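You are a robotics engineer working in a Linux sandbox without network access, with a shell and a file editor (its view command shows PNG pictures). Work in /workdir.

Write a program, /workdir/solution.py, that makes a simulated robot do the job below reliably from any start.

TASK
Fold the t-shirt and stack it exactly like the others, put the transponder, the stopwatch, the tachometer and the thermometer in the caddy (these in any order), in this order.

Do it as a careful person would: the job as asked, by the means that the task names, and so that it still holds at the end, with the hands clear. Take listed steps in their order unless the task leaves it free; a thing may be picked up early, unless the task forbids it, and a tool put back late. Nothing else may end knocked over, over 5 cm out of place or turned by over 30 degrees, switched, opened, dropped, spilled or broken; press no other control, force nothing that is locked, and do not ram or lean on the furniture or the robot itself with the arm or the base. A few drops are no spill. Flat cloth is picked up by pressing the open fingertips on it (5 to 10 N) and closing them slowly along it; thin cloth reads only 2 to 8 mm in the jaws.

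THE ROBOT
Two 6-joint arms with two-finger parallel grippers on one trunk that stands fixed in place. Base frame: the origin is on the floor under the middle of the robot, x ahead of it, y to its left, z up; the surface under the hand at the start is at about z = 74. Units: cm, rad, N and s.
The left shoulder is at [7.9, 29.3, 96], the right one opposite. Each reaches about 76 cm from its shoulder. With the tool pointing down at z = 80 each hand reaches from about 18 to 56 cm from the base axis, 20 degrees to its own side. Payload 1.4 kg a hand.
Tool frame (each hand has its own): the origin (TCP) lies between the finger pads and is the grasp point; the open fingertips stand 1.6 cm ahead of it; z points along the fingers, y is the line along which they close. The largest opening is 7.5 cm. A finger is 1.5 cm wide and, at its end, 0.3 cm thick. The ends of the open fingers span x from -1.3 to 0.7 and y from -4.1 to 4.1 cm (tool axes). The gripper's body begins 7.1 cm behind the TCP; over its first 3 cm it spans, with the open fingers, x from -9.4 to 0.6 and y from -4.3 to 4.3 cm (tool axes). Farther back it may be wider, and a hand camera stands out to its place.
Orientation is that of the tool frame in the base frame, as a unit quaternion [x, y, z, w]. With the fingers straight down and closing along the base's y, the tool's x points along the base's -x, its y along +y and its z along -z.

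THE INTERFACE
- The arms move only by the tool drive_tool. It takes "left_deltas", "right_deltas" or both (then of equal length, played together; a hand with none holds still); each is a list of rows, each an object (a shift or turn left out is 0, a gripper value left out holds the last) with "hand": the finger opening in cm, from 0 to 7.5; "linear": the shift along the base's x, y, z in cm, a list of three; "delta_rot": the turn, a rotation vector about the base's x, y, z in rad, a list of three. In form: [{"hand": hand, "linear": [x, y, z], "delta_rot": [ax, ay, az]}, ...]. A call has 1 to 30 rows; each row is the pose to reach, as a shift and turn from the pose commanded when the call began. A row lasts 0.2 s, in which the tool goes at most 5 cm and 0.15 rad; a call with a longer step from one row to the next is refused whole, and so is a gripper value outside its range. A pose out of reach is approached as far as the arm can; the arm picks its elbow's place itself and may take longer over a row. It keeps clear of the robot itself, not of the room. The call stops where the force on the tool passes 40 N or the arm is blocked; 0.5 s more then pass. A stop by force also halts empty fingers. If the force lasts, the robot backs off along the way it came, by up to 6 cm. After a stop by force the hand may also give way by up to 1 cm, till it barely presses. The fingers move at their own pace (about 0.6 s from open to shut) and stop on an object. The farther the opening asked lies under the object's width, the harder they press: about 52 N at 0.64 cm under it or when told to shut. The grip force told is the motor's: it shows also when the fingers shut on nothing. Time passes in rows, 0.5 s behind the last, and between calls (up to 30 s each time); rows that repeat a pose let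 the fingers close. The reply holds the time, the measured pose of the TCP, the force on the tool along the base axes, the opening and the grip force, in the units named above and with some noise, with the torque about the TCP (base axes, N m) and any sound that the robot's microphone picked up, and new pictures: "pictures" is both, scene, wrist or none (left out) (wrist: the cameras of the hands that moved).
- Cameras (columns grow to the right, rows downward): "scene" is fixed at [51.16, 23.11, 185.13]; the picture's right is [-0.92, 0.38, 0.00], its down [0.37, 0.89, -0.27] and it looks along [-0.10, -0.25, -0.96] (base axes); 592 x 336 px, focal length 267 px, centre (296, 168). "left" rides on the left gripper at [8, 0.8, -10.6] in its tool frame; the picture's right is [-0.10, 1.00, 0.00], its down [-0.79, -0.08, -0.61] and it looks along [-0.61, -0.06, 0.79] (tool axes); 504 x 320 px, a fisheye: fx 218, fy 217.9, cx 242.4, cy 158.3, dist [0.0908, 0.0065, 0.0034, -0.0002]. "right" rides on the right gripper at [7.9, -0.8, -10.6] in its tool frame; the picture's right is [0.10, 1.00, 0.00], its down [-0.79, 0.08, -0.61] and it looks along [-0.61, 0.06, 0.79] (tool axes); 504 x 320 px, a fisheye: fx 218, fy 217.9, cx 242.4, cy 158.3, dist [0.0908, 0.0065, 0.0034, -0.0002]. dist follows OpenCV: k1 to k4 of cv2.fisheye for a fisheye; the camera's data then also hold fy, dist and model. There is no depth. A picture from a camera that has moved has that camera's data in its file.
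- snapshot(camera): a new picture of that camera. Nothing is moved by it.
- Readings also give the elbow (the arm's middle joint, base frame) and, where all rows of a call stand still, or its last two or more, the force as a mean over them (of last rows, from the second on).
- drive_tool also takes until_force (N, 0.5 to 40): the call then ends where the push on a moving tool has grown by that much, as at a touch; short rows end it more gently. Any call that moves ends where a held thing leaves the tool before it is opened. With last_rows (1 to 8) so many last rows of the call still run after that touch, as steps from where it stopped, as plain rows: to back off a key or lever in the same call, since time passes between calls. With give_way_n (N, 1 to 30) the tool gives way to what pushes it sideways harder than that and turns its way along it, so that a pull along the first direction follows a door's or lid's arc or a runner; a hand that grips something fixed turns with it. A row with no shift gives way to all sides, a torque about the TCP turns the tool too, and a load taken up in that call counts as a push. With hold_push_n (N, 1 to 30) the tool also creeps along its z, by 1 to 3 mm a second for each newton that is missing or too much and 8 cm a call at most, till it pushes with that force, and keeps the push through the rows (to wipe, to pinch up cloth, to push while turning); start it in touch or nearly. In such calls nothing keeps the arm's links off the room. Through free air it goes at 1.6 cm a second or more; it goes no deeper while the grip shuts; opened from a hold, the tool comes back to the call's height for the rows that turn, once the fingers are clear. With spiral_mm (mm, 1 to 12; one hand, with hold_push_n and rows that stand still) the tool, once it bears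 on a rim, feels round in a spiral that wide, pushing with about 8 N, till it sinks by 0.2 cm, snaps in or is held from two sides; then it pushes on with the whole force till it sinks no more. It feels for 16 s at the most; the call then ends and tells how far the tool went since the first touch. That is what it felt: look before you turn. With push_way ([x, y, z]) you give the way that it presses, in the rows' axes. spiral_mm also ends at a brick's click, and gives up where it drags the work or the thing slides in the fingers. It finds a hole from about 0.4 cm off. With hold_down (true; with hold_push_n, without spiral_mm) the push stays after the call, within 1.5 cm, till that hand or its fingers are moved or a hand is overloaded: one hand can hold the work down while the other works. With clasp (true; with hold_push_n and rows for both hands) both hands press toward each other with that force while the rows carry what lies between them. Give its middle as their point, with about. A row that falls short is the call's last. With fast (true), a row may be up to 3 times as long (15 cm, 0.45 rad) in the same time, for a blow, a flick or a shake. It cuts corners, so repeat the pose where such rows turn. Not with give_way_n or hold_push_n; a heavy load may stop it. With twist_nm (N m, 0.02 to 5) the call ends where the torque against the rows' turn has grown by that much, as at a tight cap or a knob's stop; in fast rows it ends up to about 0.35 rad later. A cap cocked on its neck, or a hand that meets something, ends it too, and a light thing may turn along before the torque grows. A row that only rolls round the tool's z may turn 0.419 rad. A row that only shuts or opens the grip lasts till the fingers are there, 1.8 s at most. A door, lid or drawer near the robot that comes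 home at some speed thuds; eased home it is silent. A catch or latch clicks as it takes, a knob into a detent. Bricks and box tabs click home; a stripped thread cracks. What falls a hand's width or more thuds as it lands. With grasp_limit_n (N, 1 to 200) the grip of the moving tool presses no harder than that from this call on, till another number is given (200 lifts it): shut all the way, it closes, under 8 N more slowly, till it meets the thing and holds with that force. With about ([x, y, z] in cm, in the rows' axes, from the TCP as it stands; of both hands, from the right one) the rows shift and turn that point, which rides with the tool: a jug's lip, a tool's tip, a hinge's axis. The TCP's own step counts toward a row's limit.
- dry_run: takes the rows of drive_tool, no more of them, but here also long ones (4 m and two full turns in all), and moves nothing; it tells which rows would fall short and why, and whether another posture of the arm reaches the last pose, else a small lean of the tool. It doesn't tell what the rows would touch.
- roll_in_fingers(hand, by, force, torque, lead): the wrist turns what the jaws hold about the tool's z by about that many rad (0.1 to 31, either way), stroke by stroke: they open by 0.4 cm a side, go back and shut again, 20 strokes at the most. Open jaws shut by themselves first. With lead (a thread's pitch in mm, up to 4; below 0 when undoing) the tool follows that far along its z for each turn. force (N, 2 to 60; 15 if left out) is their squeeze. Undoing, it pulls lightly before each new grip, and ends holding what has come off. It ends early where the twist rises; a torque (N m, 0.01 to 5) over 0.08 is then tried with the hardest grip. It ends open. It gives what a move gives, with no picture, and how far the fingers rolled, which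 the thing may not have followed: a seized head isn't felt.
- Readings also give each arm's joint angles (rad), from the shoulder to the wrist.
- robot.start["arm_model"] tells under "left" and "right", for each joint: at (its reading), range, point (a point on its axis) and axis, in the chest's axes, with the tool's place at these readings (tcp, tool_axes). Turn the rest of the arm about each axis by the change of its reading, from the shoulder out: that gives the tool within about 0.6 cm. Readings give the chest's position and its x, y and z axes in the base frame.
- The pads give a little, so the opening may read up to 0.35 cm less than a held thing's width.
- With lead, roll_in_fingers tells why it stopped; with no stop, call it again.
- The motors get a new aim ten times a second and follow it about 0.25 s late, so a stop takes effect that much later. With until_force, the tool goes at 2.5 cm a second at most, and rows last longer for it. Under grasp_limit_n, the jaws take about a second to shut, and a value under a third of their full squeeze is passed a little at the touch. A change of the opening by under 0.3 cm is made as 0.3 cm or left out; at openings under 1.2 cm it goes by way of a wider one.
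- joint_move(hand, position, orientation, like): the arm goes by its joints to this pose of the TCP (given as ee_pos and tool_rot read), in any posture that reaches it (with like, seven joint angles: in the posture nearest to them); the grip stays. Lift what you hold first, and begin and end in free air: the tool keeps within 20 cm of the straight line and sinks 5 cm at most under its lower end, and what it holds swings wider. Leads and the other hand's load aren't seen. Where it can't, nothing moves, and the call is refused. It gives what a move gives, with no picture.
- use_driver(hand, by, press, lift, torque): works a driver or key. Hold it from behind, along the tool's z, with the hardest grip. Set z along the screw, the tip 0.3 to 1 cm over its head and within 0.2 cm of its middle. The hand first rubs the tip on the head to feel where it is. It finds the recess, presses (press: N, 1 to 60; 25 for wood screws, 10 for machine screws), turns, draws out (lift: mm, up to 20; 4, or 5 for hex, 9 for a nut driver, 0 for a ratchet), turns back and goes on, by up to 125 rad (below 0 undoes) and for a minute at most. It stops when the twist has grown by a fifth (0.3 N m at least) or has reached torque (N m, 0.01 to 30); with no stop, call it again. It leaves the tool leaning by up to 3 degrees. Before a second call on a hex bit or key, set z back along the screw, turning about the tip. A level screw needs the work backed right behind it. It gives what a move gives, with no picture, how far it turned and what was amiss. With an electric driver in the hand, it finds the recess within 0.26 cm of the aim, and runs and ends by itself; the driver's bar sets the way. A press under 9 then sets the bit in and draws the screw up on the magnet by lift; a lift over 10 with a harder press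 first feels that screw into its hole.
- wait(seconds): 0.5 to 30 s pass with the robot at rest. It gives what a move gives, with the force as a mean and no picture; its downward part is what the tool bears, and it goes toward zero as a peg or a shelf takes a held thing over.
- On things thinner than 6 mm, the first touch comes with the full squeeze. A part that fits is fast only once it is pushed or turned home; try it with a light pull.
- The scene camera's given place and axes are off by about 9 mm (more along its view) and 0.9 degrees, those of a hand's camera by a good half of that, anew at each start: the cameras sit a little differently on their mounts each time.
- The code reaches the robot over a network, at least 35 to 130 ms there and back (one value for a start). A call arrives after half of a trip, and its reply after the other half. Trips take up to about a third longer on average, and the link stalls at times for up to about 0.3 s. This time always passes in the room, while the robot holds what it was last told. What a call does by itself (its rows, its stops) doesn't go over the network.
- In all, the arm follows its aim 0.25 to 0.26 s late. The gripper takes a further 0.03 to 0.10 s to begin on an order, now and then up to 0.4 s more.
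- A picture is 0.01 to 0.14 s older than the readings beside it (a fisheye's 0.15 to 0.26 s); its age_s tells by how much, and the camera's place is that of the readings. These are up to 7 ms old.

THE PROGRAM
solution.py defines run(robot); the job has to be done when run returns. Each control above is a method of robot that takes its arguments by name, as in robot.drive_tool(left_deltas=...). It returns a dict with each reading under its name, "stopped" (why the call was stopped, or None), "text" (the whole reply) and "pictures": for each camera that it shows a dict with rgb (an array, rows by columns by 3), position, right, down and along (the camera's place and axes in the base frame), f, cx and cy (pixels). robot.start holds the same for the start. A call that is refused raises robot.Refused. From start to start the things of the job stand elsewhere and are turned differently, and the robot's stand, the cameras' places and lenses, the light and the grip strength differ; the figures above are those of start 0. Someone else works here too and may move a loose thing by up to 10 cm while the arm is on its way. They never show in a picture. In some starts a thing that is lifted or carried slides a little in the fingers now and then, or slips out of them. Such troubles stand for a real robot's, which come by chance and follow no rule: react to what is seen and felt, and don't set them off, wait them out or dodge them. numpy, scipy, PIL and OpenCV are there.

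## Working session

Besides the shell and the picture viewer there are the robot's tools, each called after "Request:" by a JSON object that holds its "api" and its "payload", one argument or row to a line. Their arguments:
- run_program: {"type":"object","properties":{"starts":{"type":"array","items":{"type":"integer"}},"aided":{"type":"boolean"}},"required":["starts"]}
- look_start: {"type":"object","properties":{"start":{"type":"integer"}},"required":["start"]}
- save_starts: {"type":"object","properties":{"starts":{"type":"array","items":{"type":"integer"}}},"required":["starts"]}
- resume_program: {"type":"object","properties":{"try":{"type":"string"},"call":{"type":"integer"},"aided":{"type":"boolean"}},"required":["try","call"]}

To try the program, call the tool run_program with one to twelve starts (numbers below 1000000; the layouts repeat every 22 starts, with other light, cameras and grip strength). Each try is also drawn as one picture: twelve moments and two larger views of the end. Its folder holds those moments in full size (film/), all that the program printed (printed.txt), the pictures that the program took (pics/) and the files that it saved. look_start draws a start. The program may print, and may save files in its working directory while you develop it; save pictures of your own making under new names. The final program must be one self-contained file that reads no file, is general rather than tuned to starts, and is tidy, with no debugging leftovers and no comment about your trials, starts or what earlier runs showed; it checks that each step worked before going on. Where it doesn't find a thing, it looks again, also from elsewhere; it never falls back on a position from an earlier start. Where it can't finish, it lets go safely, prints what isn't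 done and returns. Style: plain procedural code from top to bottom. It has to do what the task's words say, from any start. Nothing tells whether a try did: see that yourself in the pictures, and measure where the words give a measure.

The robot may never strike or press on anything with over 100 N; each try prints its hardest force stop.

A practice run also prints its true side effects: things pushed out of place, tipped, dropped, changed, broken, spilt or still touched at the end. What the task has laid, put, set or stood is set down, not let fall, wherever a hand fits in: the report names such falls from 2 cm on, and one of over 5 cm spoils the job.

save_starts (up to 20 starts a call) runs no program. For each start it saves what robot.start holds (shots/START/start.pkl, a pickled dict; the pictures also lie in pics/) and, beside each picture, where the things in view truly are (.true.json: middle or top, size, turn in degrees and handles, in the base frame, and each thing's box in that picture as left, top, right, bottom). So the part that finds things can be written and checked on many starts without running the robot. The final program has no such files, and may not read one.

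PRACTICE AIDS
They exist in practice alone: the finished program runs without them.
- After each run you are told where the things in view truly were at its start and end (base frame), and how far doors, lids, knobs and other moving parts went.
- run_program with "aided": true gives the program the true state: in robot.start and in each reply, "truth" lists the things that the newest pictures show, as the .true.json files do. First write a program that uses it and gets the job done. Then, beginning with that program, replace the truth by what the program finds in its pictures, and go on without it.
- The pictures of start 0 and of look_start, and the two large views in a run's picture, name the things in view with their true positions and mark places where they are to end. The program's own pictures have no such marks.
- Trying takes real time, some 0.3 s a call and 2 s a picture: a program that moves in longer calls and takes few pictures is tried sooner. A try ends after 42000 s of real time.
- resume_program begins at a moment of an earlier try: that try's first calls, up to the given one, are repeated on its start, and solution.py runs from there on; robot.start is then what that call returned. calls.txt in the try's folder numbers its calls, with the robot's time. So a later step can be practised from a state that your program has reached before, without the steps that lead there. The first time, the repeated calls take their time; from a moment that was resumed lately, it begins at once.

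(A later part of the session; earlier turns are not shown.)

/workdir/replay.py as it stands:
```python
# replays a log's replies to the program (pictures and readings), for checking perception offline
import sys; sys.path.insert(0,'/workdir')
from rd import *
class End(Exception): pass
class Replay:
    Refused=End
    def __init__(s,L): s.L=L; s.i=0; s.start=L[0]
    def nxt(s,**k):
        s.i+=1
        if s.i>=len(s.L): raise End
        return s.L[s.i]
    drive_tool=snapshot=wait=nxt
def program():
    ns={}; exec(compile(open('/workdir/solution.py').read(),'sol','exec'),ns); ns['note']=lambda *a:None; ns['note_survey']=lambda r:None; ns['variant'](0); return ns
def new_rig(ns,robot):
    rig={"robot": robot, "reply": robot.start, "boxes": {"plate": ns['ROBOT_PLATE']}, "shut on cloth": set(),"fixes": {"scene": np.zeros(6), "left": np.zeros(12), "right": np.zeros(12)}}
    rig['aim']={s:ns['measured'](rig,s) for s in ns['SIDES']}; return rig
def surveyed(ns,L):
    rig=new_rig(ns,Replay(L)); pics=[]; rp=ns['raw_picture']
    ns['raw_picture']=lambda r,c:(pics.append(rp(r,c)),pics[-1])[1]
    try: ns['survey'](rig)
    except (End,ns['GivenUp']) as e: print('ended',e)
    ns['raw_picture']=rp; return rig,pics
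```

```bash
cd /workdir && cat src/i_fold.py src/z_run.py src/dbg.py src/var.py; cat build.sh
```

```text
# ---------------------------------------------------------------- folding and stacking the shirt

HEM_HALF, SHOULDER_HALF = 9.6, 10.7
STRIP_HALF = np.array([[HEM_HALF, 0], [SHOULDER_HALF, 44.7], NECK_SIDE, [2, 45.6]])
STRIP = np.vstack([STRIP_HALF, STRIP_HALF[::-1] * [-1, 1]])


def fold_over(rig, spots, distances, travel, landing):
    """Pinches the spots and carries them on arcs, each over its distance along travel. True if nothing slipped."""
    def mirrored(yaw):
        return -2 * ((yaw - travel) % np.pi - np.pi / 2)

    plan, cost = plan_pinch(rig, spots, {s: mirrored(spots[s][1] + np.pi / 2) for s in spots})
    note("FOLD", {s: round(d, 1) for s, d in distances.items()}, "cost", round(cost, 2))
    if not pinch(rig, spots, plan):
        return False
    path = []
    for t in np.linspace(0, 1, 7)[1:]:
        arc = (1 - np.cos(np.pi * t)) / 2 * level(travel) + 0.41 * np.sin(np.pi * t) * UP
        path.append({s: held(spots[s][0] + distances[s] * arc + landing * np.sqrt(t) * UP,
                             yaw_of(plan[s]) + t * mirrored(yaw_of(plan[s])), travel, 0.6 * t) for s in spots})
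    done = glide(rig, path)
    let_go(rig, list(spots), level(travel))
    return done


def trued(mask, frame, shape):
    """The frame of this shape refitted so that it runs from the middle of the hem to the middle of the neck."""
    model, edge, ends = rim(shape), rim(outline_of(mask)), []
    for v, part in ((0, model[0][:, 1] < 14), (NECK_SIDE[1], model[0][:, 1] > 38)):
        ends.append(placed(refined([a[part] for a in model], edge, frame, (2, 1.5, 1, 1))[0], [0, v]))
    angle = angle_of(ends[1] - ends[0]) - np.pi / 2
    return np.append(ends[1] - placed([0, 0, angle], [0, NECK_SIDE[1]]), angle)


def fold_side(rig, mask, frame, side):
    """Folds one side with its sleeve onto the back."""
    travel = frame[2] + np.pi * (side > 0)
    hem, sleeve = placed(frame, SIDE_TARGETS * [side, 1])
    spots = dict(zip(roles(frame), (edge_spot(mask, hem, travel, 3.4), edge_spot(mask, sleeve, travel + 0.6 * side))))
    distances = {}
    for s, (point, _) in spots.items():
        u, v = seen_from(frame, point)
        distances[s] = max(2 * (side * u - np.interp(v, STRIP_HALF[:2, 1], STRIP_HALF[:2, 0])) - 0.3, 3)
    return fold_over(rig, spots, distances, travel, 1.8)


def half_width(mask, frame, side):
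    """How far the cloth reaches to one side of the frame's middle line, in bands from the hem to the shoulders."""
    u, v = seen_from(frame, outline_of(mask)).T
    return np.array([np.max(side * u[np.abs(v - band) < 3], initial=0) for band in (4, 10, 16, 22, 28, 34, 40)])


def fold_hem(rig, mask, frame):
    """Folds the hem up onto the shoulders."""
    hem_hand, collar_hand, near = roles(frame)
    travel = frame[2] + np.pi / 2
    spots = {s: edge_spot(mask, placed(frame, [u, -3]), travel) for s, u in ((collar_hand, 7.5 * near),
                                                                           (hem_hand, -7.5 * near))}
    return fold_over(rig, spots, {s: 45.3 - BITE - seen_from(frame, spots[s][0])[1] for s in spots}, travel, 2.8)


def stack_packet(rig, mask, frame):
    """Takes the folded shirt by both shoulders and lays it, front up, on the pile."""
    hem_hand, collar_hand, near = roles(frame)
    pile = np.array(rig["boxes"]["pile"])
    u, v = seen_from(frame, outline_of(mask)).T
    crease, neck = np.percentile(v, [6, 99])
    middle, grip_line = np.percentile(u, [8, 92]).mean(), neck - 4.8
    spots = {s: (at_height(placed(frame, [middle + across, grip_line]), TABLE), frame[2] - np.pi / 2)
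             for s, across in ((hem_hand, GRIP_HALF * near), (collar_hand, -GRIP_HALF * near))}
    twist = wrapped(pile[2] + np.pi / 2 - frame[2])
    plan, cost = plan_pinch(rig, spots, {s: twist for s in SIDES}, 6)
    note("STACK length", round(neck - crease, 1), "width", np.percentile(u, [8, 92]), "cost", round(cost, 2))
    if not pinch(rig, spots, plan, 6):
        return False
    drop, half = grip_line - crease, (neck - crease) / 2
    slack = {s: (yaw_of(plan[s]) - frame[2] + np.pi / 2) % np.pi - np.pi / 2 for s in SIDES}
    arms = {s: spots[s][0] - (spots["left"][0] + spots["right"][0]) / 2 for s in SIDES}

    def both(centre, z, share, lying, lead=0.0):
        return {s: held(at_height(centre, z) + turn(share * twist * UP) @ arms[s],
                        yaw_of(plan[s]) + share * twist + (lying - 1) * slack[s], pile[2], lead) for s in SIDES}

    above, edge, high = placed(frame, [middle, crease + 5]), placed(pile, [-half, 0]), PILE_TOP + drop + 4.5
    edge[0] = max(edge[0], NEAREST)
    carry = [both(placed(frame, [middle, grip_line - 3]), TABLE + 9, 0, 0.7), both(above, TABLE + drop + 1, 0, 0),
             both(0.8 * above + 0.2 * edge, high, 0.35, 0), both(0.45 * above + 0.55 * edge, high, 0.8, 0),
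             both(edge + [2, 0], high, 1, 0)]
    lay = [both(edge, PILE_TOP + drop + 1.5, 1, 0), both(placed(pile, [2.5 - half, 0]), PILE_TOP + drop - 2.5, 1, 0),
           both(placed(pile, [0.5 * drop - half, 0]), PILE_TOP + 0.5 * drop + 2, 1, -0.5, 0.5 * LEAD),
           both(placed(pile, [drop - 3 - half, 0]), PILE_TOP + 5, 1, -1, LEAD),
           both(placed(pile, [drop - half, 0]), PILE_TOP + 2, 1, -1, LEAD)]
    if not (glide(rig, carry, 3.5) and drive(rig, stage(hands={s: 0 for s in SIDES}, hold=1), pictures="both") and glide(rig, lay, 2.5)):
        put_down(rig)
        return False
    peek(rig)
    let_go(rig)
    return True


def fold_shirt(rig):
    mask, frame = spread_shirt(rig)
    frame, near = trued(mask, frame, SHIRT), roles(frame)[2]
    for side in (-near, near):
        for _ in range(2):
            fold_side(rig, mask, frame, side)
            mask = look_at_shirt(rig)[0]
            note("HALF", side, half_width(mask, frame, side))
            if half_width(mask, frame, side).max() < 15:
                break
    frame = trued(mask, frame, STRIP)
    fold_hem(rig, mask, frame)
    mask = look_at_shirt(rig)[0]
    stack_packet(rig, mask, frame)
    overview(rig)
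    final_look(rig)


def run(robot):
    robot = spy(robot)
    rig = {"robot": robot, "reply": robot.start, "boxes": {"plate": ROBOT_PLATE}, "shut on cloth": set(),
           "fixes": {"scene": np.zeros(6), "left": np.zeros(12), "right": np.zeros(12)}}
    rig["aim"] = {s: measured(rig, s) for s in SIDES}
    try:
        survey(rig)
        if MODE == "survey":
            look_at_shirt(rig)
            return
        fold_shirt(rig)
    except GivenUp as reason:
        print("Not done:", reason)

import builtins, pickle, time, types, traceback, zlib
np.set_printoptions(precision=1, suppress=True, linewidth=170, legacy='1.25')
DBG = dict(t0=time.time(), n=0, truth=None)
def note(*a):
    with open('log.txt', 'a') as f: builtins.print(*a, file=f)
def spy(robot):
    DBG['start'] = robot.start; variant(layout_id(robot) if robot.start.get('truth') else 0)
    def wrap(name):
        def call(**k):
            r = getattr(robot, name)(**k); DBG['n'] += 1
            who = '/'.join(f.name for f in traceback.extract_stack()[:-1] if f.filename == spy.__code__.co_filename and f.name not in ('run', 'drive', 'main', 'fold_shirt', 'raw_picture', 'take_picture', '<dictcomp>', '<listcomp>'))
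            extra = [l[:170] for l in r['text'].split('\n') if not l.startswith(('left_', 'right_', 'chest', 't:', 'stops so')) and 'joints allow' not in l]
            line = f"#{DBG['n']} t={r.get('t')} real={time.time()-DBG['t0']:.0f} {who}"
            for s in SIDES:
                if s + '_deltas' in k:
                    line += f" {s[0].upper()}{np.array(r[s+'_ee_pos'])} F{np.array(r[s+'_ft_force']).round().astype(int)} g{r[s+'_finger_gap']}/{r[s+'_finger_force']:.0f}"
            note(line, ' !! ' + str(extra) if extra and name != 'snapshot' else '')
            for x in r.get('truth') or []:
                if 'own_corners' in x and x['name'].startswith('orange') and r['pictures']: DBG['truth'] = x
            save(dict(r, who=who, n=DBG['n'], args=k)); DBG['last'] = r
            if r.get('t'): DBG['t'] = r['t']
            if name == 'snapshot' and k['camera'] == 'scene' and time.time() - DBG['t0'] > REAL_LIMIT - 1500 * ('spread' in who) and 'stack' not in who and 'final' not in who: raise GivenUp('time')
            return r
        return call
    def save(r):
        r = dict(r, pictures={c: dict(p, rgb=cv2.imencode('.png', p['rgb'], [cv2.IMWRITE_PNG_COMPRESSION, 1])[1]) for c, p in r['pictures'].items()})
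        with open('log.pkl', 'ab') as f: pickle.dump(r, f)
    save(dict(robot.start, who='start', n=0, args={}))
    return types.SimpleNamespace(start=robot.start, Refused=robot.Refused, **{n: wrap(n) for n in ('drive_tool', 'snapshot', 'wait', 'dry_run', 'joint_move')})

LAYOUTS={0: {'transponder': [40.1, 29.0], 'stopwatch': [51.9, 40.1], 'tachometer': [40.3, 39.9], 'thermometer': [63.9, 26.0]}, 1: {'transponder': [51.3, 25.2], 'stopwatch': [44.9, 30.3], 'tachometer': [53.6, 36.7], 'thermometer': [60.6, 24.1]}, 2: {'transponder': [43.2, 30.4], 'stopwatch': [44.0, 40.7], 'tachometer': [52.8, 39.0], 'thermometer': [61.3, 30.1]}, 3: {'transponder': [44.0, 33.5], 'stopwatch': [55.4, 50.1], 'tachometer': [51.2, 43.2], 'thermometer': [59.4, 32.2]}, 4: {'transponder': [64.3, 21.9], 'stopwatch': [55.1, 39.6], 'tachometer': [42.2, 31.2], 'thermometer': [48.8, 25.7]}, 5: {'transponder': [46.2, 33.2], 'stopwatch': [59.9, 41.8], 'tachometer': [47.4, 55.3], 'thermometer': [57.7, 32.3]}, 6: {'transponder': [43.4, 28.9], 'stopwatch': [53.9, 34.3], 'tachometer': [62.2, 32.8], 'thermometer': [51.7, 26.2]}, 7: {'transponder': [41.6, 33.4], 'stopwatch': [50.6, 48.0], 'tachometer': [49.7, 37.9], 'thermometer': [53.9, 29.7]}, 8: {'transponder': [53.3, 21.9], 'stopwatch': [47.3, 41.0], 'tachometer': [47.1, 32.0], 'thermometer': [62.6, 22.6]}, 9: {'transponder': [47.8, 36.0], 'stopwatch': [43.4, 45.5], 'tachometer': [43.8, 53.5], 'thermometer': [61.8, 34.0]}, 10: {'transponder': [43.1, 40.7], 'stopwatch': [44.0, 50.7], 'tachometer': [66.4, 47.5], 'thermometer': [52.1, 35.9]}, 11: {'transponder': [51.3, 21.9], 'stopwatch': [69.4, 28.3], 'tachometer': [43.7, 43.1], 'thermometer': [59.5, 22.5]}, 12: {'transponder': [45.9, 30.0], 'stopwatch': [44.7, 37.9], 'tachometer': [66.9, 32.7], 'thermometer':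 [53.4, 23.9]}, 13: {'transponder': [41.9, 23.9], 'stopwatch': [52.1, 37.2], 'tachometer': [65.7, 27.5], 'thermometer': [48.0, 23.3]}, 14: {'transponder': [56.2, 19.4], 'stopwatch': [47.8, 42.8], 'tachometer': [51.5, 33.6], 'thermometer': [61.8, 23.6]}, 15: {'transponder': [42.2, 29.0], 'stopwatch': [47.4, 44.8], 'tachometer': [57.9, 39.3], 'thermometer': [49.7, 28.8]}, 16: {'transponder': [44.6, 36.3], 'stopwatch': [62.5, 38.0], 'tachometer': [42.8, 50.6], 'thermometer': [52.1, 33.4]}, 17: {'transponder': [47.2, 23.6], 'stopwatch': [52.3, 41.1], 'tachometer': [55.1, 31.9], 'thermometer': [56.5, 19.5]}, 18: {'transponder': [45.7, 36.2], 'stopwatch': [46.4, 50.7], 'tachometer': [63.7, 41.1], 'thermometer': [62.3, 32.1]}, 19: {'transponder': [47.6, 34.7], 'stopwatch': [43.3, 43.0], 'tachometer': [55.9, 48.2], 'thermometer': [58.5, 35.2]}, 20: {'transponder': [44.9, 24.9], 'stopwatch': [68.3, 37.4], 'tachometer': [44.5, 34.4], 'thermometer': [53.0, 24.9]}, 21: {'transponder': [48.0, 25.8], 'stopwatch': [56.1, 42.5], 'tachometer': [50.1, 33.9], 'thermometer': [68.3, 23.1]}}
def layout_id(robot):
    T={x['name']:x for x in robot.start['truth']}
    return min(LAYOUTS,key=lambda i:np.mean([np.linalg.norm(np.subtract(T[n]['centre'][:2],p)) for n,p in LAYOUTS[i].items() if n in T]))
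def brief():
    t=DBG['truth']
    return t and ' '.join(f"{n}{np.array(p)}" for n,p in zip('ABCDN',t['own_corners']+[t['neck']]))+f" top {t['top_z']} open {t['lies_open']}"

def note_survey(rig):
    T={x['name']:x for x in (DBG['start'].get('truth') or [])[::-1]}
    for n,b in rig['boxes'].items():
        t=T.get({'pile':'folded club t-shirt'}.get(n,n))
        if n!='plate': note('BOX',n,np.array(b),t and ('err',np.array(b[:2])-t['centre'][:2],round((np.degrees(b[2])-t['yaw']+45)%90-45,1)))
def note_match(frame,agreement,mask,white,face_up):
    note('MATCH',frame.round(2).tolist(),'agree',round(agreement.mean(),2),'area',area_of(mask),'white',area_of(white),face_up)
def peek(rig):
    for c in ('scene','left','right'): raw_picture(rig,c)
def final_look(rig):
    raw_picture(rig,'scene'); p=rig['boxes']['pile']; note('END',DBG['truth'],[x for x in DBG['last'].get('truth') or [] if x['name'].startswith('folded')])
    drive(rig,stage({'right':pose_at('right',[p[0]-5,p[1],101],0,-0.15)},{'right':7.5},hold=1)); raw_picture(rig,'right')
MODE='full'; REAL_LIMIT=6000
def variant(i):
    global DROP,RISE,GRIP_HALF,NEAREST,LEAD
    DROP=41; RISE=(6,2)[i%2]; GRIP_HALF=8; NEAREST=19.5; LEAD=(0.6,1.0)[i//2%2]
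    note('VARIANT',i,'rise',RISE,'lead',LEAD)
cd /workdir; cat src/[a-k]_*.py src/dbg.py src/var.py src/z_run.py > solution.py; python3 -c "import ast;ast.parse(open('solution.py').read())"
```

```bash
cd /workdir && cat src/c_cam.py src/d_cal.py
```

```text
# ---------------------------------------------------------------- cameras


def camera_axes(picture):
    return np.column_stack([picture["right"], picture["down"], picture["along"]])


def fisheye_radius(picture, angle):
    k, s = picture["dist"], angle * angle
    return angle * (1 + s * (k[0] + s * (k[1] + s * (k[2] + s * k[3]))))


def project(picture, points):
    """Pixels (column, row) of points of the base frame."""
    p = (np.asarray(points, float) - picture["position"]) @ camera_axes(picture)
    if "dist" in picture:
        r = np.maximum(np.hypot(p[..., 0], p[..., 1]), 1e-9)
        scale = fisheye_radius(picture, np.arctan2(r, p[..., 2])) / r
    else:
        scale = 1 / np.maximum(p[..., 2], 1e-6)
    focal = np.array([picture["f"], picture.get("fy", picture["f"])])
    return p[..., :2] * scale[..., None] * focal + [picture["cx"], picture["cy"]]


def rays(picture, pixels):
    """Unit directions in the base frame of pixels (column, row)."""
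    focal = np.array([picture["f"], picture.get("fy", picture["f"])])
    p = (np.asarray(pixels, float) - [picture["cx"], picture["cy"]]) / focal
    r = np.maximum(np.linalg.norm(p, axis=-1, keepdims=True), 1e-9)
    if "dist" in picture:
        angles = np.linspace(0, 1.7, 400)
        angle = np.interp(r, fisheye_radius(picture, angles), angles)
    else:
        angle = np.arctan(r)
    return np.concatenate([p / r * np.sin(angle), np.cos(angle)], -1) @ camera_axes(picture).T


def on_level(picture, pixels, z):
    """Where the rays of these pixels meet the level z."""
    d = rays(picture, pixels)
    return picture["position"] + d * ((z - picture["position"][2]) / np.minimum(d[..., 2:], -1e-3))


def sample(image, pixels):
    pixels = np.asarray(pixels, np.float32)
    return cv2.remap(image, pixels[..., 0], pixels[..., 1], cv2.INTER_LINEAR)


def moved_camera(picture, fix):
    """The picture with its camera shifted by fix[:3] and turned by fix[3:]."""
    axes = turn(fix[3:]) @ camera_axes(picture)
    return dict(picture, position=picture["position"] + fix[:3],
                right=axes[:, 0], down=axes[:, 1], along=axes[:, 2])


# ---------------------------------------------------------------- colours

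# name: hue, hue tolerance (OpenCV units), least saturation
COLOURS = {"transponder": (177, 6, 110), "stopwatch": (25, 6, 110), "tachometer": (111, 9, 120),
           "thermometer": (74, 20, 60), "cloth": (10.5, 6.5, 125), "basket": (103, 10, 60)}
INSTRUMENTS = ("transponder", "stopwatch", "tachometer", "thermometer")


def balanced(picture):
    """The picture's colours scaled so that its large grey surfaces are a neutral 160."""
    rgb = picture["rgb"].astype(np.float32)
    some = rgb[::4, ::4].reshape(-1, 3)
    grey = some[some.min(1) > 0.6 * some.max(1)]
    grey = grey[grey.sum(1) >= np.median(grey.sum(1))]
    return rgb * np.float32(160 / np.maximum(np.median(grey, 0), 1))


def colour_mask(rgb, name):
    hue, tolerance, saturation = COLOURS[name]
    hsv = cv2.cvtColor(rgb, cv2.COLOR_RGB2HSV)
    return ((np.abs((hsv[..., 0] / 2 - hue + 90) % 180 - 90) <= tolerance)
            & (hsv[..., 1] * 255 > saturation) & (hsv[..., 1] * hsv[..., 2] > 20))


def disc(radius):
    size = 2 * int(round(radius)) + 1
    return cv2.getStructuringElement(cv2.MORPH_ELLIPSE, (size, size))


def morph(mask, operation, radius):
    return cv2.morphologyEx(mask.astype(np.uint8), operation, disc(radius)) > 0


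def patches(mask, least=1):
    """The connected parts of a mask, largest first."""
    count, labels, stats, _ = cv2.connectedComponentsWithStats(mask.astype(np.uint8))
    order = sorted(range(1, count), key=lambda i: -stats[i, cv2.CC_STAT_AREA])
    return [labels == i for i in order[:12] if stats[i, cv2.CC_STAT_AREA] >= least]


def pixels_of(mask):
    return np.argwhere(mask)[:, ::-1].astype(np.float32)


def hull_centre(points):
    moments = cv2.moments(cv2.convexHull(np.asarray(points, np.float32)))
    if moments["m00"] < 1e-6:
        return np.mean(points, 0)
    return np.array([moments["m10"], moments["m01"]]) / moments["m00"]

# ---------------------------------------------------------------- finding things and calibrating the cameras

MARK_HEIGHT = {"transponder": 0.9, "stopwatch": 0.9, "tachometer": 1.0, "thermometer": 0.9, "print": 4.0}
MARK_AREA = {"transponder": (5, 30), "stopwatch": (9, 45), "tachometer": (9, 50), "thermometer": (7, 45),
             "print": (35, 110)}
SHUT_TIP = np.array([0.6, 0.0, 1.6])


def on_table(point):
    return 14 < point[0] < 86 and -58 < point[1] < 70


def find_mark(picture, name, near=None, reach=14.0):
    """The outline, in the base frame, of an instrument or of the pile's print if it shows whole, else None."""
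    rgb = balanced(picture)
    if name == "print":
        cloth = colour_mask(rgb, "cloth")
        mask = ndimage.binary_fill_holes(cloth) & ~cloth & (rgb.min(2) > 70)
    else:
        mask = morph(colour_mask(rgb, name), cv2.MORPH_CLOSE, 2)
    hidden = np.zeros(mask.shape, bool)
    if "dist" in picture:
        dark = patches(morph(cv2.blur(rgb, (3, 3)).max(2) < 62, cv2.MORPH_OPEN, 2), 500)
        hidden = morph(sum((patch for patch in dark if patch[-40:].any()), hidden), cv2.MORPH_DILATE, 4)
    hidden[:2] = hidden[-2:] = hidden[:, :2] = hidden[:, -2:] = True
    for patch in patches(mask, 15):
        outline = on_level(picture, pixels_of(patch), TABLE + MARK_HEIGHT[name])[:, :2].astype(np.float32)
        centre, area = hull_centre(outline), cv2.contourArea(cv2.convexHull(outline))
        around = rgb[morph(patch, cv2.MORPH_DILATE, 5) & ~morph(patch, cv2.MORPH_DILATE, 3)]
        alone = name == "print" or np.mean(np.ptp(around, axis=1) < 10 + 0.2 * around.max(1)) > 0.7
        if (MARK_AREA[name][0] < area < MARK_AREA[name][1] and on_table(centre) and alone and not hidden[patch].any()
                and (near is None or np.linalg.norm(centre - near[:2]) < reach)):
            return cv2.convexHull(outline)[:, 0]
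    return None


def mark_place(name, outline):
    return np.append(hull_centre(outline), TABLE + MARK_HEIGHT[name])


def shut_tip_pixel(picture):
    """Where the shut fingers end in their own camera's picture."""
    window = cv2.GaussianBlur(balanced(picture).max(2), (0, 0), 1)[105:185, 215:270]
    fingers = patches(window < 0.5 * np.median(window[-8:, 15:40]) + 55)
    pixels = pixels_of(fingers[0]) if fingers else np.array([[27.0, 27.0]])
    return pixels[pixels[:, 1] < pixels[:, 1].min() + 2].mean(0) + [215, 105]


def true_tool(picture, fix):
    chain, axes = arm_chain(picture["side"], picture["joints"] + fix[:6])
    return chain[-1], axes


def corrected(picture, fix):
    """The picture with its camera where the calibration puts it."""
    if "side" not in picture:
        return moved_camera(picture, fix)
    (read, read_axes), (position, axes) = picture["tool"], true_tool(picture, fix)
    camera = axes @ turn(fix[9:12]) @ read_axes.T @ camera_axes(picture)
    return dict(picture, position=position + axes @ ((picture["position"] - read) @ read_axes + fix[6:9]),
                right=camera[:, 0], down=camera[:, 1], along=camera[:, 2])


def calibrate(pictures, marks):
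    """Errors of the scene camera's place and of each arm's joints and camera that make all pictures agree."""
    names, sightings = list(marks), []
    for picture in pictures:
        seen = {name: find_mark(picture, name, marks[name]) for name in names}
        seen = {names.index(name): mark_place(name, outline) for name, outline in seen.items() if outline is not None}
        if seen:
            sightings.append((picture, list(seen), project(picture, list(seen.values()))))
    own = {s: [picture for picture in pictures if picture.get("side") == s] for s in SIDES}
    tips = {s: np.median([shut_tip_pixel(picture) for picture in own[s]], 0) for s in SIDES}
    places = np.array([marks[name] for name in names])

    def split(x):
        return {"scene": x[:6], "left": x[6:18], "right": x[18:30]}

    def misfit(x):
        fixes, points = split(x), places + np.pad(x[30:].reshape(-1, 2), ((0, 0), (0, 1)))
        parts = [x[:3] / 0.7, x[3:6] / 0.01]
        for picture, which, pixels in sightings:
            error = project(corrected(picture, fixes[picture.get("side", "scene")]), points[which]) - pixels
            parts.append(error.ravel() / (1.5 if "side" in picture else 0.5))
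        for s in SIDES:
            position, axes = true_tool(own[s][0], fixes[s])
            parts += [(project(corrected(own[s][0], fixes[s]), position + axes @ SHUT_TIP) - tips[s]) / 1.5,
                      fixes[s] / np.repeat([0.02, 0.05, 0.3, 0.006], 3)]
            parts += [(true_tool(picture, fixes[s])[0] - picture["tool"][0]) / 0.4 for picture in own[s]]
        return np.concatenate(parts)

    return split(optimize.least_squares(misfit, np.zeros(30 + 2 * len(names)), loss="soft_l1", x_scale="jac",
                                        max_nfev=25).x)


def raw_picture(rig, camera):
    picture = rig["robot"].snapshot(camera=camera)["pictures"][camera]
    if camera == "scene":
        return picture
    tool = measured(rig, camera)
    return dict(picture, side=camera, tool=tool, joints=joints_for(camera, *tool)[0])


def take_picture(rig, camera):
    return corrected(raw_picture(rig, camera), rig["fixes"][camera])
```

```bash
cd /workdir && cat src/e_shape.py src/f_room.py
```

```text
# ---------------------------------------------------------------- the shirt's shape

CELL = 0.25
PLAN = np.stack(np.meshgrid(np.arange(12, 88, CELL), np.arange(-62, 62, CELL)), -1)
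# The flat shirt: across from its middle line, and up from its hem.
HEM_CORNER, ARMPIT, CUFF_BOTTOM, CUFF_TOP = np.array([[15.9, 0], [17.5, 28], [21.3, 27.7], [26.4, 36]])
SHOULDER, NECK_SIDE, PRINT_MIDDLE = np.array([[15.5, 42.9], [5.7, 46.9], [0, 29]])
HALF_SHIRT = np.array([HEM_CORNER, ARMPIT, CUFF_BOTTOM, CUFF_TOP, SHOULDER, NECK_SIDE, [2, 45.6]])
SHIRT = np.vstack([HALF_SHIRT, HALF_SHIRT[::-1] * [-1, 1]])


def plan_view(picture, z):
    """The picture's colours on the cells of the plan, taken to lie at the height z."""
    return sample(balanced(picture), project(picture, np.dstack([PLAN, np.full(PLAN.shape[:2], z)])))


def cells(points):
    return np.clip(np.round((np.asarray(points)[..., :2] - PLAN[0, 0]) / CELL).astype(np.int32),
                   0, np.array(PLAN.shape[1::-1], np.int32) - 1)


def value_at(image, points):
    index = cells(points)
    return image[index[..., 1], index[..., 0]]


def covered(polygon):
    return cv2.fillPoly(np.zeros(PLAN.shape[:2], np.uint8), [cells(polygon)], 1) > 0


def area_of(mask):
    return mask.sum() * CELL ** 2


def rim(polygon, spacing=0.7):
    """Evenly spaced points round a counterclockwise polygon, and their outward normals."""
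    closed = np.vstack([polygon, polygon[:1]])
    run = np.append(0, np.cumsum(np.linalg.norm(np.diff(closed, axis=0), axis=1)))
    points = np.column_stack([np.interp(np.arange(0, run[-1], spacing), run, closed[:, i]) for i in (0, 1)])
    along = ndimage.gaussian_filter1d(points, 0.6 / spacing, axis=0, order=1, mode="wrap")
    return points, along[:, ::-1] * [1, -1] / np.maximum(np.linalg.norm(along, axis=1, keepdims=True), 1e-9)


SHIRT_RIM = rim(SHIRT)


def outline_of(mask):
    """The outer edge of a mask of the plan, counterclockwise."""
    contour = max(cv2.findContours(mask.astype(np.uint8), cv2.RETR_EXTERNAL, cv2.CHAIN_APPROX_NONE)[0], key=len)
    return ndimage.gaussian_filter1d(PLAN[0, 0] + CELL * contour[::-1, 0], 1.0, axis=0, mode="wrap")


def placed(frame, points):
    """Points given in a frame (x, y, angle), in the base frame."""
    return np.asarray(points, float) @ turn(frame[2] * UP)[:2, :2].T + frame[:2]


def seen_from(frame, points):
    return (np.asarray(points, float)[..., :2] - frame[:2]) @ turn(frame[2] * UP)[:2, :2]


def refined(model, edge, frame, widths):
    """The frame moved till the model's rim lies on the edge, and how well each point of the rim agrees."""
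    frame, tree = np.array(frame, float), spatial.cKDTree(np.hstack([edge[0], 2 * edge[1]]))
    for width in widths:
        points, normals = placed(frame, model[0]), placed(frame * [0, 0, 1], model[1])
        distance, nearest = tree.query(np.hstack([points, 2 * normals]))
        weight, arm = np.exp(-0.5 * (distance / width) ** 2), points - frame[:2]
        slope = np.column_stack([normals, arm[:, 0] * normals[:, 1] - arm[:, 1] * normals[:, 0]])
        frame += np.linalg.solve((slope.T * weight) @ slope + np.diag([0.1, 0.1, 10]),
                                 (slope.T * weight) @ ((edge[0][nearest] - points) * normals).sum(1))
    return frame, weight


def match_shirt(mask):
    """The frame in which the flat shirt best explains the cloth's edge, and how well each point of its rim agrees."""
    model, edge, guesses = SHIRT_RIM, rim(outline_of(mask)), []
    for angle in np.arange(0, 2 * np.pi, 0.1):
        points, normals = (placed([0, 0, angle], part[::2]) for part in model)
        i, j = np.nonzero(normals @ edge[1].T > 0.94)
        origins = np.clip(np.round((edge[0][j] - points[i]) / 1.5).astype(int) + 90, 0, 199)
        votes = cv2.blur(np.bincount(origins @ [200, 1], minlength=40000).reshape(200, 200).astype(np.float32), (3, 3))
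        for _ in range(2):
            x, y = np.unravel_index(votes.argmax(), votes.shape)
            guesses.append((votes[x, y], 1.5 * (x - 90), 1.5 * (y - 90), angle))
            votes[max(x - 4, 0):x + 5, max(y - 4, 0):y + 5] = 0
    fits = [refined(model, edge, guess[1:], (3, 2, 1.5, 1.2, 1.2)) for guess in sorted(guesses)[-50:]]
    telling = 1 + 1.5 * (model[0][:, 1] > ARMPIT[1] - 4)
    return max(fits, key=lambda fit: fit[1] @ telling - 0.3 * area_of(mask & ~covered(placed(fit[0], SHIRT))))


# ---------------------------------------------------------------- surveying the table

PILE_HALF, PILE_TOP = np.array([11.4, 10.3]), TABLE + 4.1
CADDY_HALF, CADDY_TOP = np.array([8.0, 8.0]), TABLE + 3.5
BASKET_TOP = TABLE + 8.4
ROBOT_PLATE = (4.0, 0.0, 0.0, 13.5, 43.0, 89.0)
CORNERS = np.array([[1, -1], [1, 1], [-1, 1], [-1, -1]])


class GivenUp(Exception):
    """A part of the job cannot be done."""


def at_height(point, z):
    return np.array([point[0], point[1], z], float)


def footprint(picture, name, top):
    """The cells on which something of this colour and height stands."""
    views = [plan_view(picture, z) for z in (TABLE + 0.6, top - 0.4)]
    if name == "dark":
        masks = [(rgb.max(2) < 72) & (rgb.max(2) > 0) & (np.ptp(rgb, axis=2) < 30) for rgb in views]
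    else:
        masks = [colour_mask(rgb, name) for rgb in views]
    return np.logical_and(*(ndimage.binary_fill_holes(morph(mask, cv2.MORPH_CLOSE, 2)) for mask in masks))


def fit_rectangle(mask, half, centre):
    """The frame of a rectangle near centre whose sides lie on the mask's edge, and the share of them that do."""
    model, edge = rim(CORNERS * half), rim(outline_of(mask))
    frame, weight = max((refined(model, edge, [*centre[:2], angle], (4, 3, 2, 1.5, 1, 1)) for angle in (0, 0.5, -0.5)),
                        key=lambda fit: fit[1].sum() - abs(fit[0][2]))
    return frame, weight.mean()


def find_pile(picture, near):
    for patch in patches(morph(footprint(picture, "cloth", PILE_TOP), cv2.MORPH_OPEN, 6), 250 / CELL ** 2):
        if value_at(patch, near):
            frame, share = fit_rectangle(patch, PILE_HALF, near)
            if share > 0.45:
                return (*frame, *PILE_HALF, PILE_TOP)
    return None


def find_caddy(picture):
    dark = footprint(picture, "dark", CADDY_TOP) & (PLAN[..., 0] > 18)
    fits = [fit_rectangle(morph(patch, cv2.MORPH_DILATE, 8) & dark, CADDY_HALF, PLAN[patch].mean(0))
            for patch in patches(morph(dark, cv2.MORPH_OPEN, 18), 120 / CELL ** 2)]
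    frame, share = max(fits, key=lambda fit: fit[1], default=(None, 0))
    return (*frame, *CADDY_HALF, CADDY_TOP) if share > 0.55 else None


def box_round(points, top):
    centre, size, degrees = cv2.minAreaRect(np.asarray(points, np.float32))
    return (*centre, np.radians(degrees), size[0] / 2, size[1] / 2, top)


def overview(rig):
    """Draws both hands in before the chest, where they hide neither the pile nor the caddy."""
    drive(rig, *free_way(rig, {s: pose_at(s, [21, 14 * SIGN[s], 103], -0.5 * SIGN[s]) for s in SIDES},
                         {s: 0 for s in SIDES}))


def find_marks(pictures, fixes):
    """Outlines of the instruments and the pile's print, each from the first picture that shows it whole."""
    marks = {}
    for picture, name in itertools.product(pictures, MARK_HEIGHT):
        if name not in marks:
            outline = find_mark(corrected(picture, fixes[picture.get("side", "scene")]), name)
            if outline is not None:
                marks[name] = outline
    return marks


def survey(rig):
    """Calibrates the cameras against each other and finds the pile, the caddy and all that is in the way."""
    overview(rig)
    pictures = [raw_picture(rig, "scene"), rig["robot"].start["pictures"]["scene"]]
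    places = {name: mark_place(name, outline) for name, outline in find_marks(pictures, rig["fixes"]).items()}
    instruments = [place for name, place in places.items() if name != "print"]
    targets = {"left": np.mean(instruments, 0) if instruments else ARM_BASE["left"] + [45, 0, 0],
               "right": places.get("print", ARM_BASE["right"] + [20, 0, 0])}
    views = {"left": ((-16, -4, 26, 0), (-1, -4, 13, 0), (-6, -8, 14, 0.6), (-18, -2, 24, 0.25)),
             "right": ((1, 0, 29, 0), (1, 3, 16, 0), (4, 5, 20, -1.2), (13, 22, 25, 1.1))}
    for i in range(4):
        drive(rig, *free_way(rig, {s: pose_at(s, at_height(targets[s], TABLE) + views[s][i][:3], views[s][i][3])
                                   for s in SIDES}, hold=4))
        pictures += [raw_picture(rig, s) for s in SIDES]
    places = {name: mark_place(name, outline) for name, outline in find_marks(pictures, rig["fixes"]).items()}
    if "print" not in places:
        raise GivenUp("the pile of folded shirts was not found")
    rig["fixes"] = calibrate(pictures, places)
    for name, outline in find_marks(pictures, rig["fixes"]).items():
        if name != "print":
            rig["boxes"][name] = box_round(outline, TABLE + 2)
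    for picture in (corrected(p, rig["fixes"][p.get("side", "scene")]) for p in pictures):
        if "pile" not in rig["boxes"] and (box := find_pile(picture, places["print"] + [5.3, 0, 0])):
            rig["boxes"]["pile"] = box
        if "caddy" not in rig["boxes"] and (box := find_caddy(picture)):
            rig["boxes"]["caddy"] = box
        if "basket" not in rig["boxes"]:
            for patch in patches(morph(footprint(picture, "basket", BASKET_TOP), cv2.MORPH_OPEN, 6), 2500)[:1]:
                rig["boxes"]["basket"] = box_round(PLAN[morph(patch, cv2.MORPH_DILATE, 3)], BASKET_TOP)
    if not {"pile", "caddy"} <= set(rig["boxes"]):
        raise GivenUp("the pile or the caddy was not found")
    outermost = max(box[1] + max(box[3:5]) for name, box in rig["boxes"].items() if name != "plate")
    rig["boxes"]["beyond the things"] = (50, max(outermost + 2, rig["boxes"]["caddy"][1] + 17) + 20, 0, 60, 20, 200)
    rig["middle"] = (rig["boxes"]["pile"][1] + PILE_HALF[1] + rig["boxes"]["caddy"][1] - CADDY_HALF[1]) / 2
    note_survey(rig)


def parked(rig, side):
    beside = rig["boxes"]["caddy"][1] + 4 if side == "left" else rig["boxes"]["pile"][1] - 2
    return pose_at(side, [22, beside, 101], 0)


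def shirt_mask(rig, picture):
    """The cells that the loose shirt covers, and those of them that show its white print."""
    rgb, pile = plan_view(picture, TABLE + 0.5), np.array(rig["boxes"]["pile"])
    cloth = colour_mask(rgb, "cloth") & (PLAN[..., 1] > pile[1])
    for z in (TABLE, PILE_TOP):
        corners = [at_height(corner, z) for corner in placed(pile, CORNERS * (PILE_HALF + 1))]
        cloth &= ~covered(on_level(picture, project(picture, corners), TABLE + 0.5))
    found = patches(morph(cloth, cv2.MORPH_OPEN, 2), 60 / CELL ** 2)
    if not found:
        return None, None
    mask = ndimage.binary_fill_holes(found[0])
    return mask, mask & ~cloth & (rgb.min(2) > 100)


def look_at_shirt(rig):
    """Parks the hands and looks at the loose shirt from above, or else with the hands' cameras."""
    if drive(rig, *free_way(rig, {s: parked(rig, s) for s in SIDES})) and rig.pop("aim unsure", False):
        rig["aim"] = {s: measured(rig, s) for s in SIDES}
    for camera in ("scene",) + SIDES:
        mask, white = shirt_mask(rig, take_picture(rig, camera))
        if mask is not None:
            note("LOOK", brief())
            return mask, white
    raise GivenUp("the shirt was not found")
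```

```bash
cd /workdir && cat sub.py fake.py t6.py; cat view5.py view6.py summ.py rd.py; ls runs | awk -F_ '{print $1}' | uniq -c; df -h /workdir | tail -1
```

```text
def sub(f,a,b):
    f='/workdir/src/'+f; s=open(f).read(); assert s.count(a)==1,(f,s.count(a),a); open(f,'w').write(s.replace(a,b))
def fn(f,name,new):
    import re
    f='/workdir/src/'+f; s=open(f).read(); m=re.search(r'^def '+name+r'\(.*?(?=^\S|\Z)',s,re.S|re.M); assert m,name
    open(f,'w').write(s[:m.start()]+(new.strip('\n')+'\n\n\n' if new else '')+s[m.end():])
# kinematic stand-in for the robot: checks step limits, reach and clearances of a program's rows
import pickle,json,numpy as np,traceback
from scipy.spatial.transform import Rotation
class Refused(Exception): pass
class Fake:
    Refused=Refused
    def __init__(s,ns,start=0):
        s.ns=ns; s.start=pickle.load(open(f'/workdir/shots/{start}/start.pkl','rb'))
        s.start['truth']=json.load(open(f'/workdir/shots/{start}/pics/000_scene.true.json'))['things']; s.r=dict(s.start); s.rig=None; s.rows=[]
    def drive_tool(s,**k):
        ns=s.ns; r=dict(s.r,text='',pictures={},stopped=None); tr={}
        who='/'.join(f.name for f in traceback.extract_stack()[:-1] if f.filename=='sol' and f.name not in('drive','fold_shirt','spread_shirt'))
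        worst=(0,)
        for side in ('left','right'):
            p=np.array(r[side+'_ee_pos']); R=Rotation.from_quat(r[side+'_tool_rot']); a=(p,R); tr[side]=[(p,R.as_matrix())]
            for row in k.get(side+'_deltas',[]):
                b=(p+row['linear'],Rotation.from_rotvec(row['delta_rot'])*R); f=3 if k.get('fast') else 1
                assert np.linalg.norm(b[0]-a[0])<=5*f and (b[1]*a[1].inv()).magnitude()<=.15*f,'step '+who
                m=ns['joints_for'](side,b[0],b[1].as_matrix())
                if m[1]<worst[0]: worst=(round(m[1],2),side,b[0],m[0].round(2).tolist())
                a=b; tr[side].append((b[0],b[1].as_matrix()))
                if 'hand' in row: r[side+'_finger_gap']=max(row['hand'],0.3)
            r[side+'_ee_pos']=a[0].tolist(); r[side+'_tool_rot']=a[1].as_quat().tolist()
        if worst[0]<0: print('   REACH',*worst,who)
        n=max(len(v) for v in tr.values()); r['t']=round(r['t']+0.2*n+0.4,1)
        B=[{x:ns['arm_balls'](x,v[min(i,len(v)-1)]) for x,v in tr.items()} for i in range(n)]
        g=min(ns['arm_gaps'](b).min() for b in B)
        if g<3.6: print('   GAP',round(g,1),who,[round(ns['arm_gaps'](b).min()) for b in B])
        if s.rig:
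            g=min((ns['room_gaps'](dict(boxes={nm:bx}),b[x]).min(),nm,x) for b in B for x in b if x+'_deltas' in k for nm,bx in s.rig['boxes'].items())
            if g[0]<-1: print('   ROOM',round(g[0],1),*g[1:],who)
        s.rows.append((who,tr)); s.r=r; return r
    def snapshot(s,camera): return dict(s.r,pictures={camera:s.start['pictures'][camera]})
    def wait(s,seconds): return s.r
def true_rig(ns,st):
    from replay import new_rig
    f=Fake(ns,st); rig=new_rig(ns,f); f.rig=rig; T={}
    for k in (st,st+22,st-22):
        try:
            for c in ('scene','left','right'):
                for x in json.load(open(f'/workdir/shots/{k}/pics/000_{c}.true.json'))['things']: T.setdefault(x['name'],x)
        except FileNotFoundError: pass
    for n,x in T.items():
        if 'foot_top_z' in x:
            n={'folded club t-shirt':'pile'}.get(n,'basket' if 'basket' in n else n)
            rig['boxes'][n]=(*x['centre'][:2],np.radians(x['yaw']+90),x['size'][1]/2,x['size'][0]/2,x['foot_top_z'][1])
    B=rig['boxes']; outermost=max(b[1]+max(b[3:5]) for n,b in B.items() if n!='plate')
    B['beyond the things']=(50,max(outermost+2,B['caddy'][1]+17)+20,0,60,20,200)
    rig['middle']=(B['pile'][1]+10.3+B['caddy'][1]-8)/2
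    return f,rig
import sys,time; sys.path.insert(0,'/workdir')
import numpy as np,pickle
from fake import *
from replay import program
ns=program(); globals().update({k:v for k,v in ns.items() if not k.startswith('__')})
V='-v' in sys.argv
if V: ns['note']=print
ns['peek']=ns['final_look']=lambda r:None
ns['take_picture']=lambda r,c:None; ns['hanging_length']=lambda p,t:48
def poly(fr,P): return covered(placed(fr,np.array(P,float)))
for st in map(int,[a for a in sys.argv[1:] if a!='-v']):
    f,rig=true_rig(ns,st); rng=np.random.default_rng(st); y=rig['middle']; ns['variant'](st)
    S=dict(mask=np.linalg.norm(PLAN-[44,y],axis=2)<11,white=np.zeros(PLAN.shape[:2],bool),n=0)
    print('--',st,'middle',round(y,1))
    def sm(rig,p):
        if rig['shut on cloth']:
            h=list(rig['shut on cloth'])[0]; return poly(np.array([47,y,0]),[[-6,-14*SIGN[h]],[6,-14*SIGN[h]],[6,20*SIGN[h]],[-6,20*SIGN[h]]]),None
        return S['mask'],S['white']
    ns['shirt_mask']=sm
    def ou(rig,h):
        open_up(rig,h); a=rng.choice([-1,1])*rng.uniform(.5,1)+np.pi*rng.integers(2); fr=np.r_[[42,y]-placed([0,0,a],[0,24]),a]
        S['mask']=poly(fr,SHIRT); S['white']=poly(fr,CORNERS*4+[0,29])&bool(rng.integers(2))
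    def lbs(rig,m,fr,up):
        lay_by_side(rig,m,fr,up); fr=rig['places'][int(rng.integers(2))]; S['fr']=fr; S['mask']=poly(fr,SHIRT); S['white']=S['white']&False
    def fs(rig,m,fr,side):
        fold_side(rig,m,fr,side); S['n']+=1
        S['mask']=poly(S['fr'],STRIP if S['n']>1 else np.vstack([STRIP_HALF*[side,1],HALF_SHIRT[::-1]*[-side,1]]))
    def fh(rig,m,fr):
        fold_hem(rig,m,fr); P=STRIP.copy(); P[:,1]=np.maximum(P[:,1],23); S['mask']=poly(S['fr'],P)
    ns.update(open_up=ou,lay_by_side=lbs,fold_side=fs,fold_hem=fh)
    t=time.time(); ns['fold_shirt'](rig); print('   sim',f.r['t'],'cpu',round(time.time()-t,1))
from rd import *
import sys
# view5.py run cols width start:n+cam ...   (cam l r s)
ims=[];L={};W=int(sys.argv[3])
for a in sys.argv[4:]:
    s,b=a.split(':'); log=L.get(s) or L.setdefault(s,load(f'runs/{sys.argv[1]}_start{s}'))
    for x in b.split(','):
        p=log[int(x[:-1])]['pictures'].get(dict(l='left',r='right',s='scene')[x[-1]])
        if p is None: print('none',s,x); continue
        im=cv2.resize(p['rgb'][:,:,::-1],(W,int(W*.635))); cv2.putText(im,f"{s}:{x}",(3,15),0,0.5,(0,255,255)); ims.append(im)
c=int(sys.argv[2]); ims+=[0*ims[0]]*(-len(ims)%c)
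cv2.imwrite('v/s.png',np.vstack([np.hstack(ims[i:i+c]) for i in range(0,len(ims),c)]))
# view6.py run cols scale start:n,n ... calibrated plan views with the pinches that followed
from replay import *
import re,os
ns=program(); globals().update({k:v for k,v in ns.items() if not k.startswith('__')})
def states(run,st):
    f=f'v/st_{run}_{st}.pkl'
    if not os.path.exists(f):
        L=load(f'runs/{run}_start{st}'); last=[r for r in L if 'rig' in r]
        rig=dict(last[-1]['rig']) if last else surveyed(ns,L)[0]; rig.pop('robot',0); rig.pop('reply',0)
        pickle.dump((rig,{r['n']:dict(pic=corrected(r['pictures']['scene'],rig['fixes']['scene']),truth=shirt(r),who=r['who']) for r in L if 'scene' in r['pictures']}),open(f,'wb'))
    return pickle.load(open(f,'rb'))
def canvas(rig,pic,k,z=74.5,mid=None,x0=14,x1=76,w=31):
    mid=rig['middle'] if mid is None else mid
    X,Y=np.meshgrid(np.arange(x1,x0,-1/k),mid+np.arange(w,-w,-1/k),indexing='ij')
    im=np.clip(sample(balanced(pic),project(pic,np.dstack([X,Y,X*0+z])))[...,::-1]*1.3,0,255).astype(np.uint8).copy()
    return im,lambda p:(int((mid+w-p[1])*k),int((x1-p[0])*k))
def sheet(ims,c):
    ims=ims+[0*ims[0]]*(-len(ims)%c); cv2.imwrite('v/s.png',np.vstack([np.hstack(ims[i:i+c]) for i in range(0,len(ims),c)]))
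if __name__=='__main__':
  run=sys.argv[1]; ims=[]
  for a in sys.argv[4:]:
    st,b=a.split(':'); rig,S=states(run,int(st)); txt=open(f'runs/{run}_start{st}/log.txt').read()
    for n in (map(int,b.split(',')) if b else [n for n in S if 'look_at' in S[n]['who']][1:]):
        im,to=canvas(rig,S[n]['pic'],float(sys.argv[3])); t=S[n]['truth']
        if t:
            for c,p in zip('ABCDN',t['own_corners']+[t['neck']]): cv2.circle(im,to(p),2,(255,255,0),-1); cv2.putText(im,c,to(p),0,0.45,(255,255,0))
        m=re.search(r'^PINCH.*',txt[txt.index(f'#{n} '):],re.M)
        for p in re.findall(r'array\(\[ *([-\d.]+) *, *([-\d.]+) *\]\), ([-\d.]+)',m.group(0)) if m else []:
            p=np.array(p,float); cv2.circle(im,to(p),3,(0,255,0),-1); cv2.line(im,to(p),to(p-4.8*level(p[2])),(0,255,0))
        cv2.putText(im,f"{st}#{n}",(3,15),0,0.5,(0,0,0)); ims.append(im)
  sheet(ims,int(sys.argv[2]))
import sys,re
# compact flow of a run's log
run=sys.argv[1]
for s in sys.argv[2:]:
    out=[]
    for l in open(f'runs/{run}_start{s}/log.txt'):
        l=l.strip()
        if l.startswith('#'):
            n=l.split()[0]; who=l.split()[3]
            if '!!' in l: out.append(f"{n}!{who.split('/')[-2:]}:"+re.sub(r"; the commanded.*|\(the readings.*|out of reach, approached as far as the arm can|\(1 is at the shoulder\)|[\[\]']","",l.split('!!')[1]))
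            last=n; t=l.split()[1:3]
        elif l.startswith('LOOK'): out.append(f"| {last} o{l.split()[-1]}")
        elif l.startswith('MATCH'): w=l.split(); out.append(f"ag{w[5]} A{float(w[7]):.0f}{'U' if w[-1]=='True' else ''}")
        elif l.startswith('LENGTH'): out.append('L'+l.split()[1])
        elif l.startswith('SIDE'): out.append('SIDE')
        elif l.startswith('FLAT'): w=re.findall(r'[\d.]+',l); out.append('flat'+','.join(f'{float(x):.0f}' for x in w))
        elif l.startswith(('FOLD','STACK')): out.append(l.split()[0])
    print(s,':',' '.join(out),t)
import pickle,cv2,numpy as np
def load(path,pics=True):
    out=[]
    with open(path+'/log.pkl','rb') as f:
        while True:
            try: r=pickle.load(f)
            except EOFError: break
            if pics:
                for p in r['pictures'].values(): p['rgb']=cv2.imdecode(p['rgb'],cv2.IMREAD_UNCHANGED)
            out.append(r)
    return out
def shirt(r):
    for x in r.get('truth') or []:
        if 'own_corners' in x and x['name'].startswith('orange'): return x
      1 003
      1 004
      6 005
      6 006
     12 007
     12 008
     12 009
     12 010
      4 011
      2 012
      1 013
      1 014
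/dev/vda        252G  2.5G   79G   3% /
```

```bash
cd /workdir && ls runs/010_start1 | head -20; ls runs/010_start1/film; python3 view6.py 010 6 4 1: 0: 11: && python3 summ.py 010 0 1 11
```

```text
calls.txt
film
film.png
log.pkl
log.txt
pics
printed.txt
solution.py
00_0s.png
01_16s.png
02_28s.png
03_49s.png
04_65s.png
05_81s.png
06_100s.png
07_120s.png
08_135s.png
09_168s.png
10_190s.png
11_204s.pngTraceback (most recent call last):
  File "/workdir/view6.py", line 4, in <module>
    ns=program(); globals().update({k:v for k,v in ns.items() if not k.startswith('__')})
  File "/workdir/replay.py", line 14, in program
    ns={}; exec(compile(open('/workdir/solution.py').read(),'sol','exec'),ns); ns['note']=lambda *a:None; ns['note_survey']=lambda r:None; ns['variant'](0); return ns
                                                                                                                                           ~~^^^^^^^^^^^
KeyError: 'variant'
```

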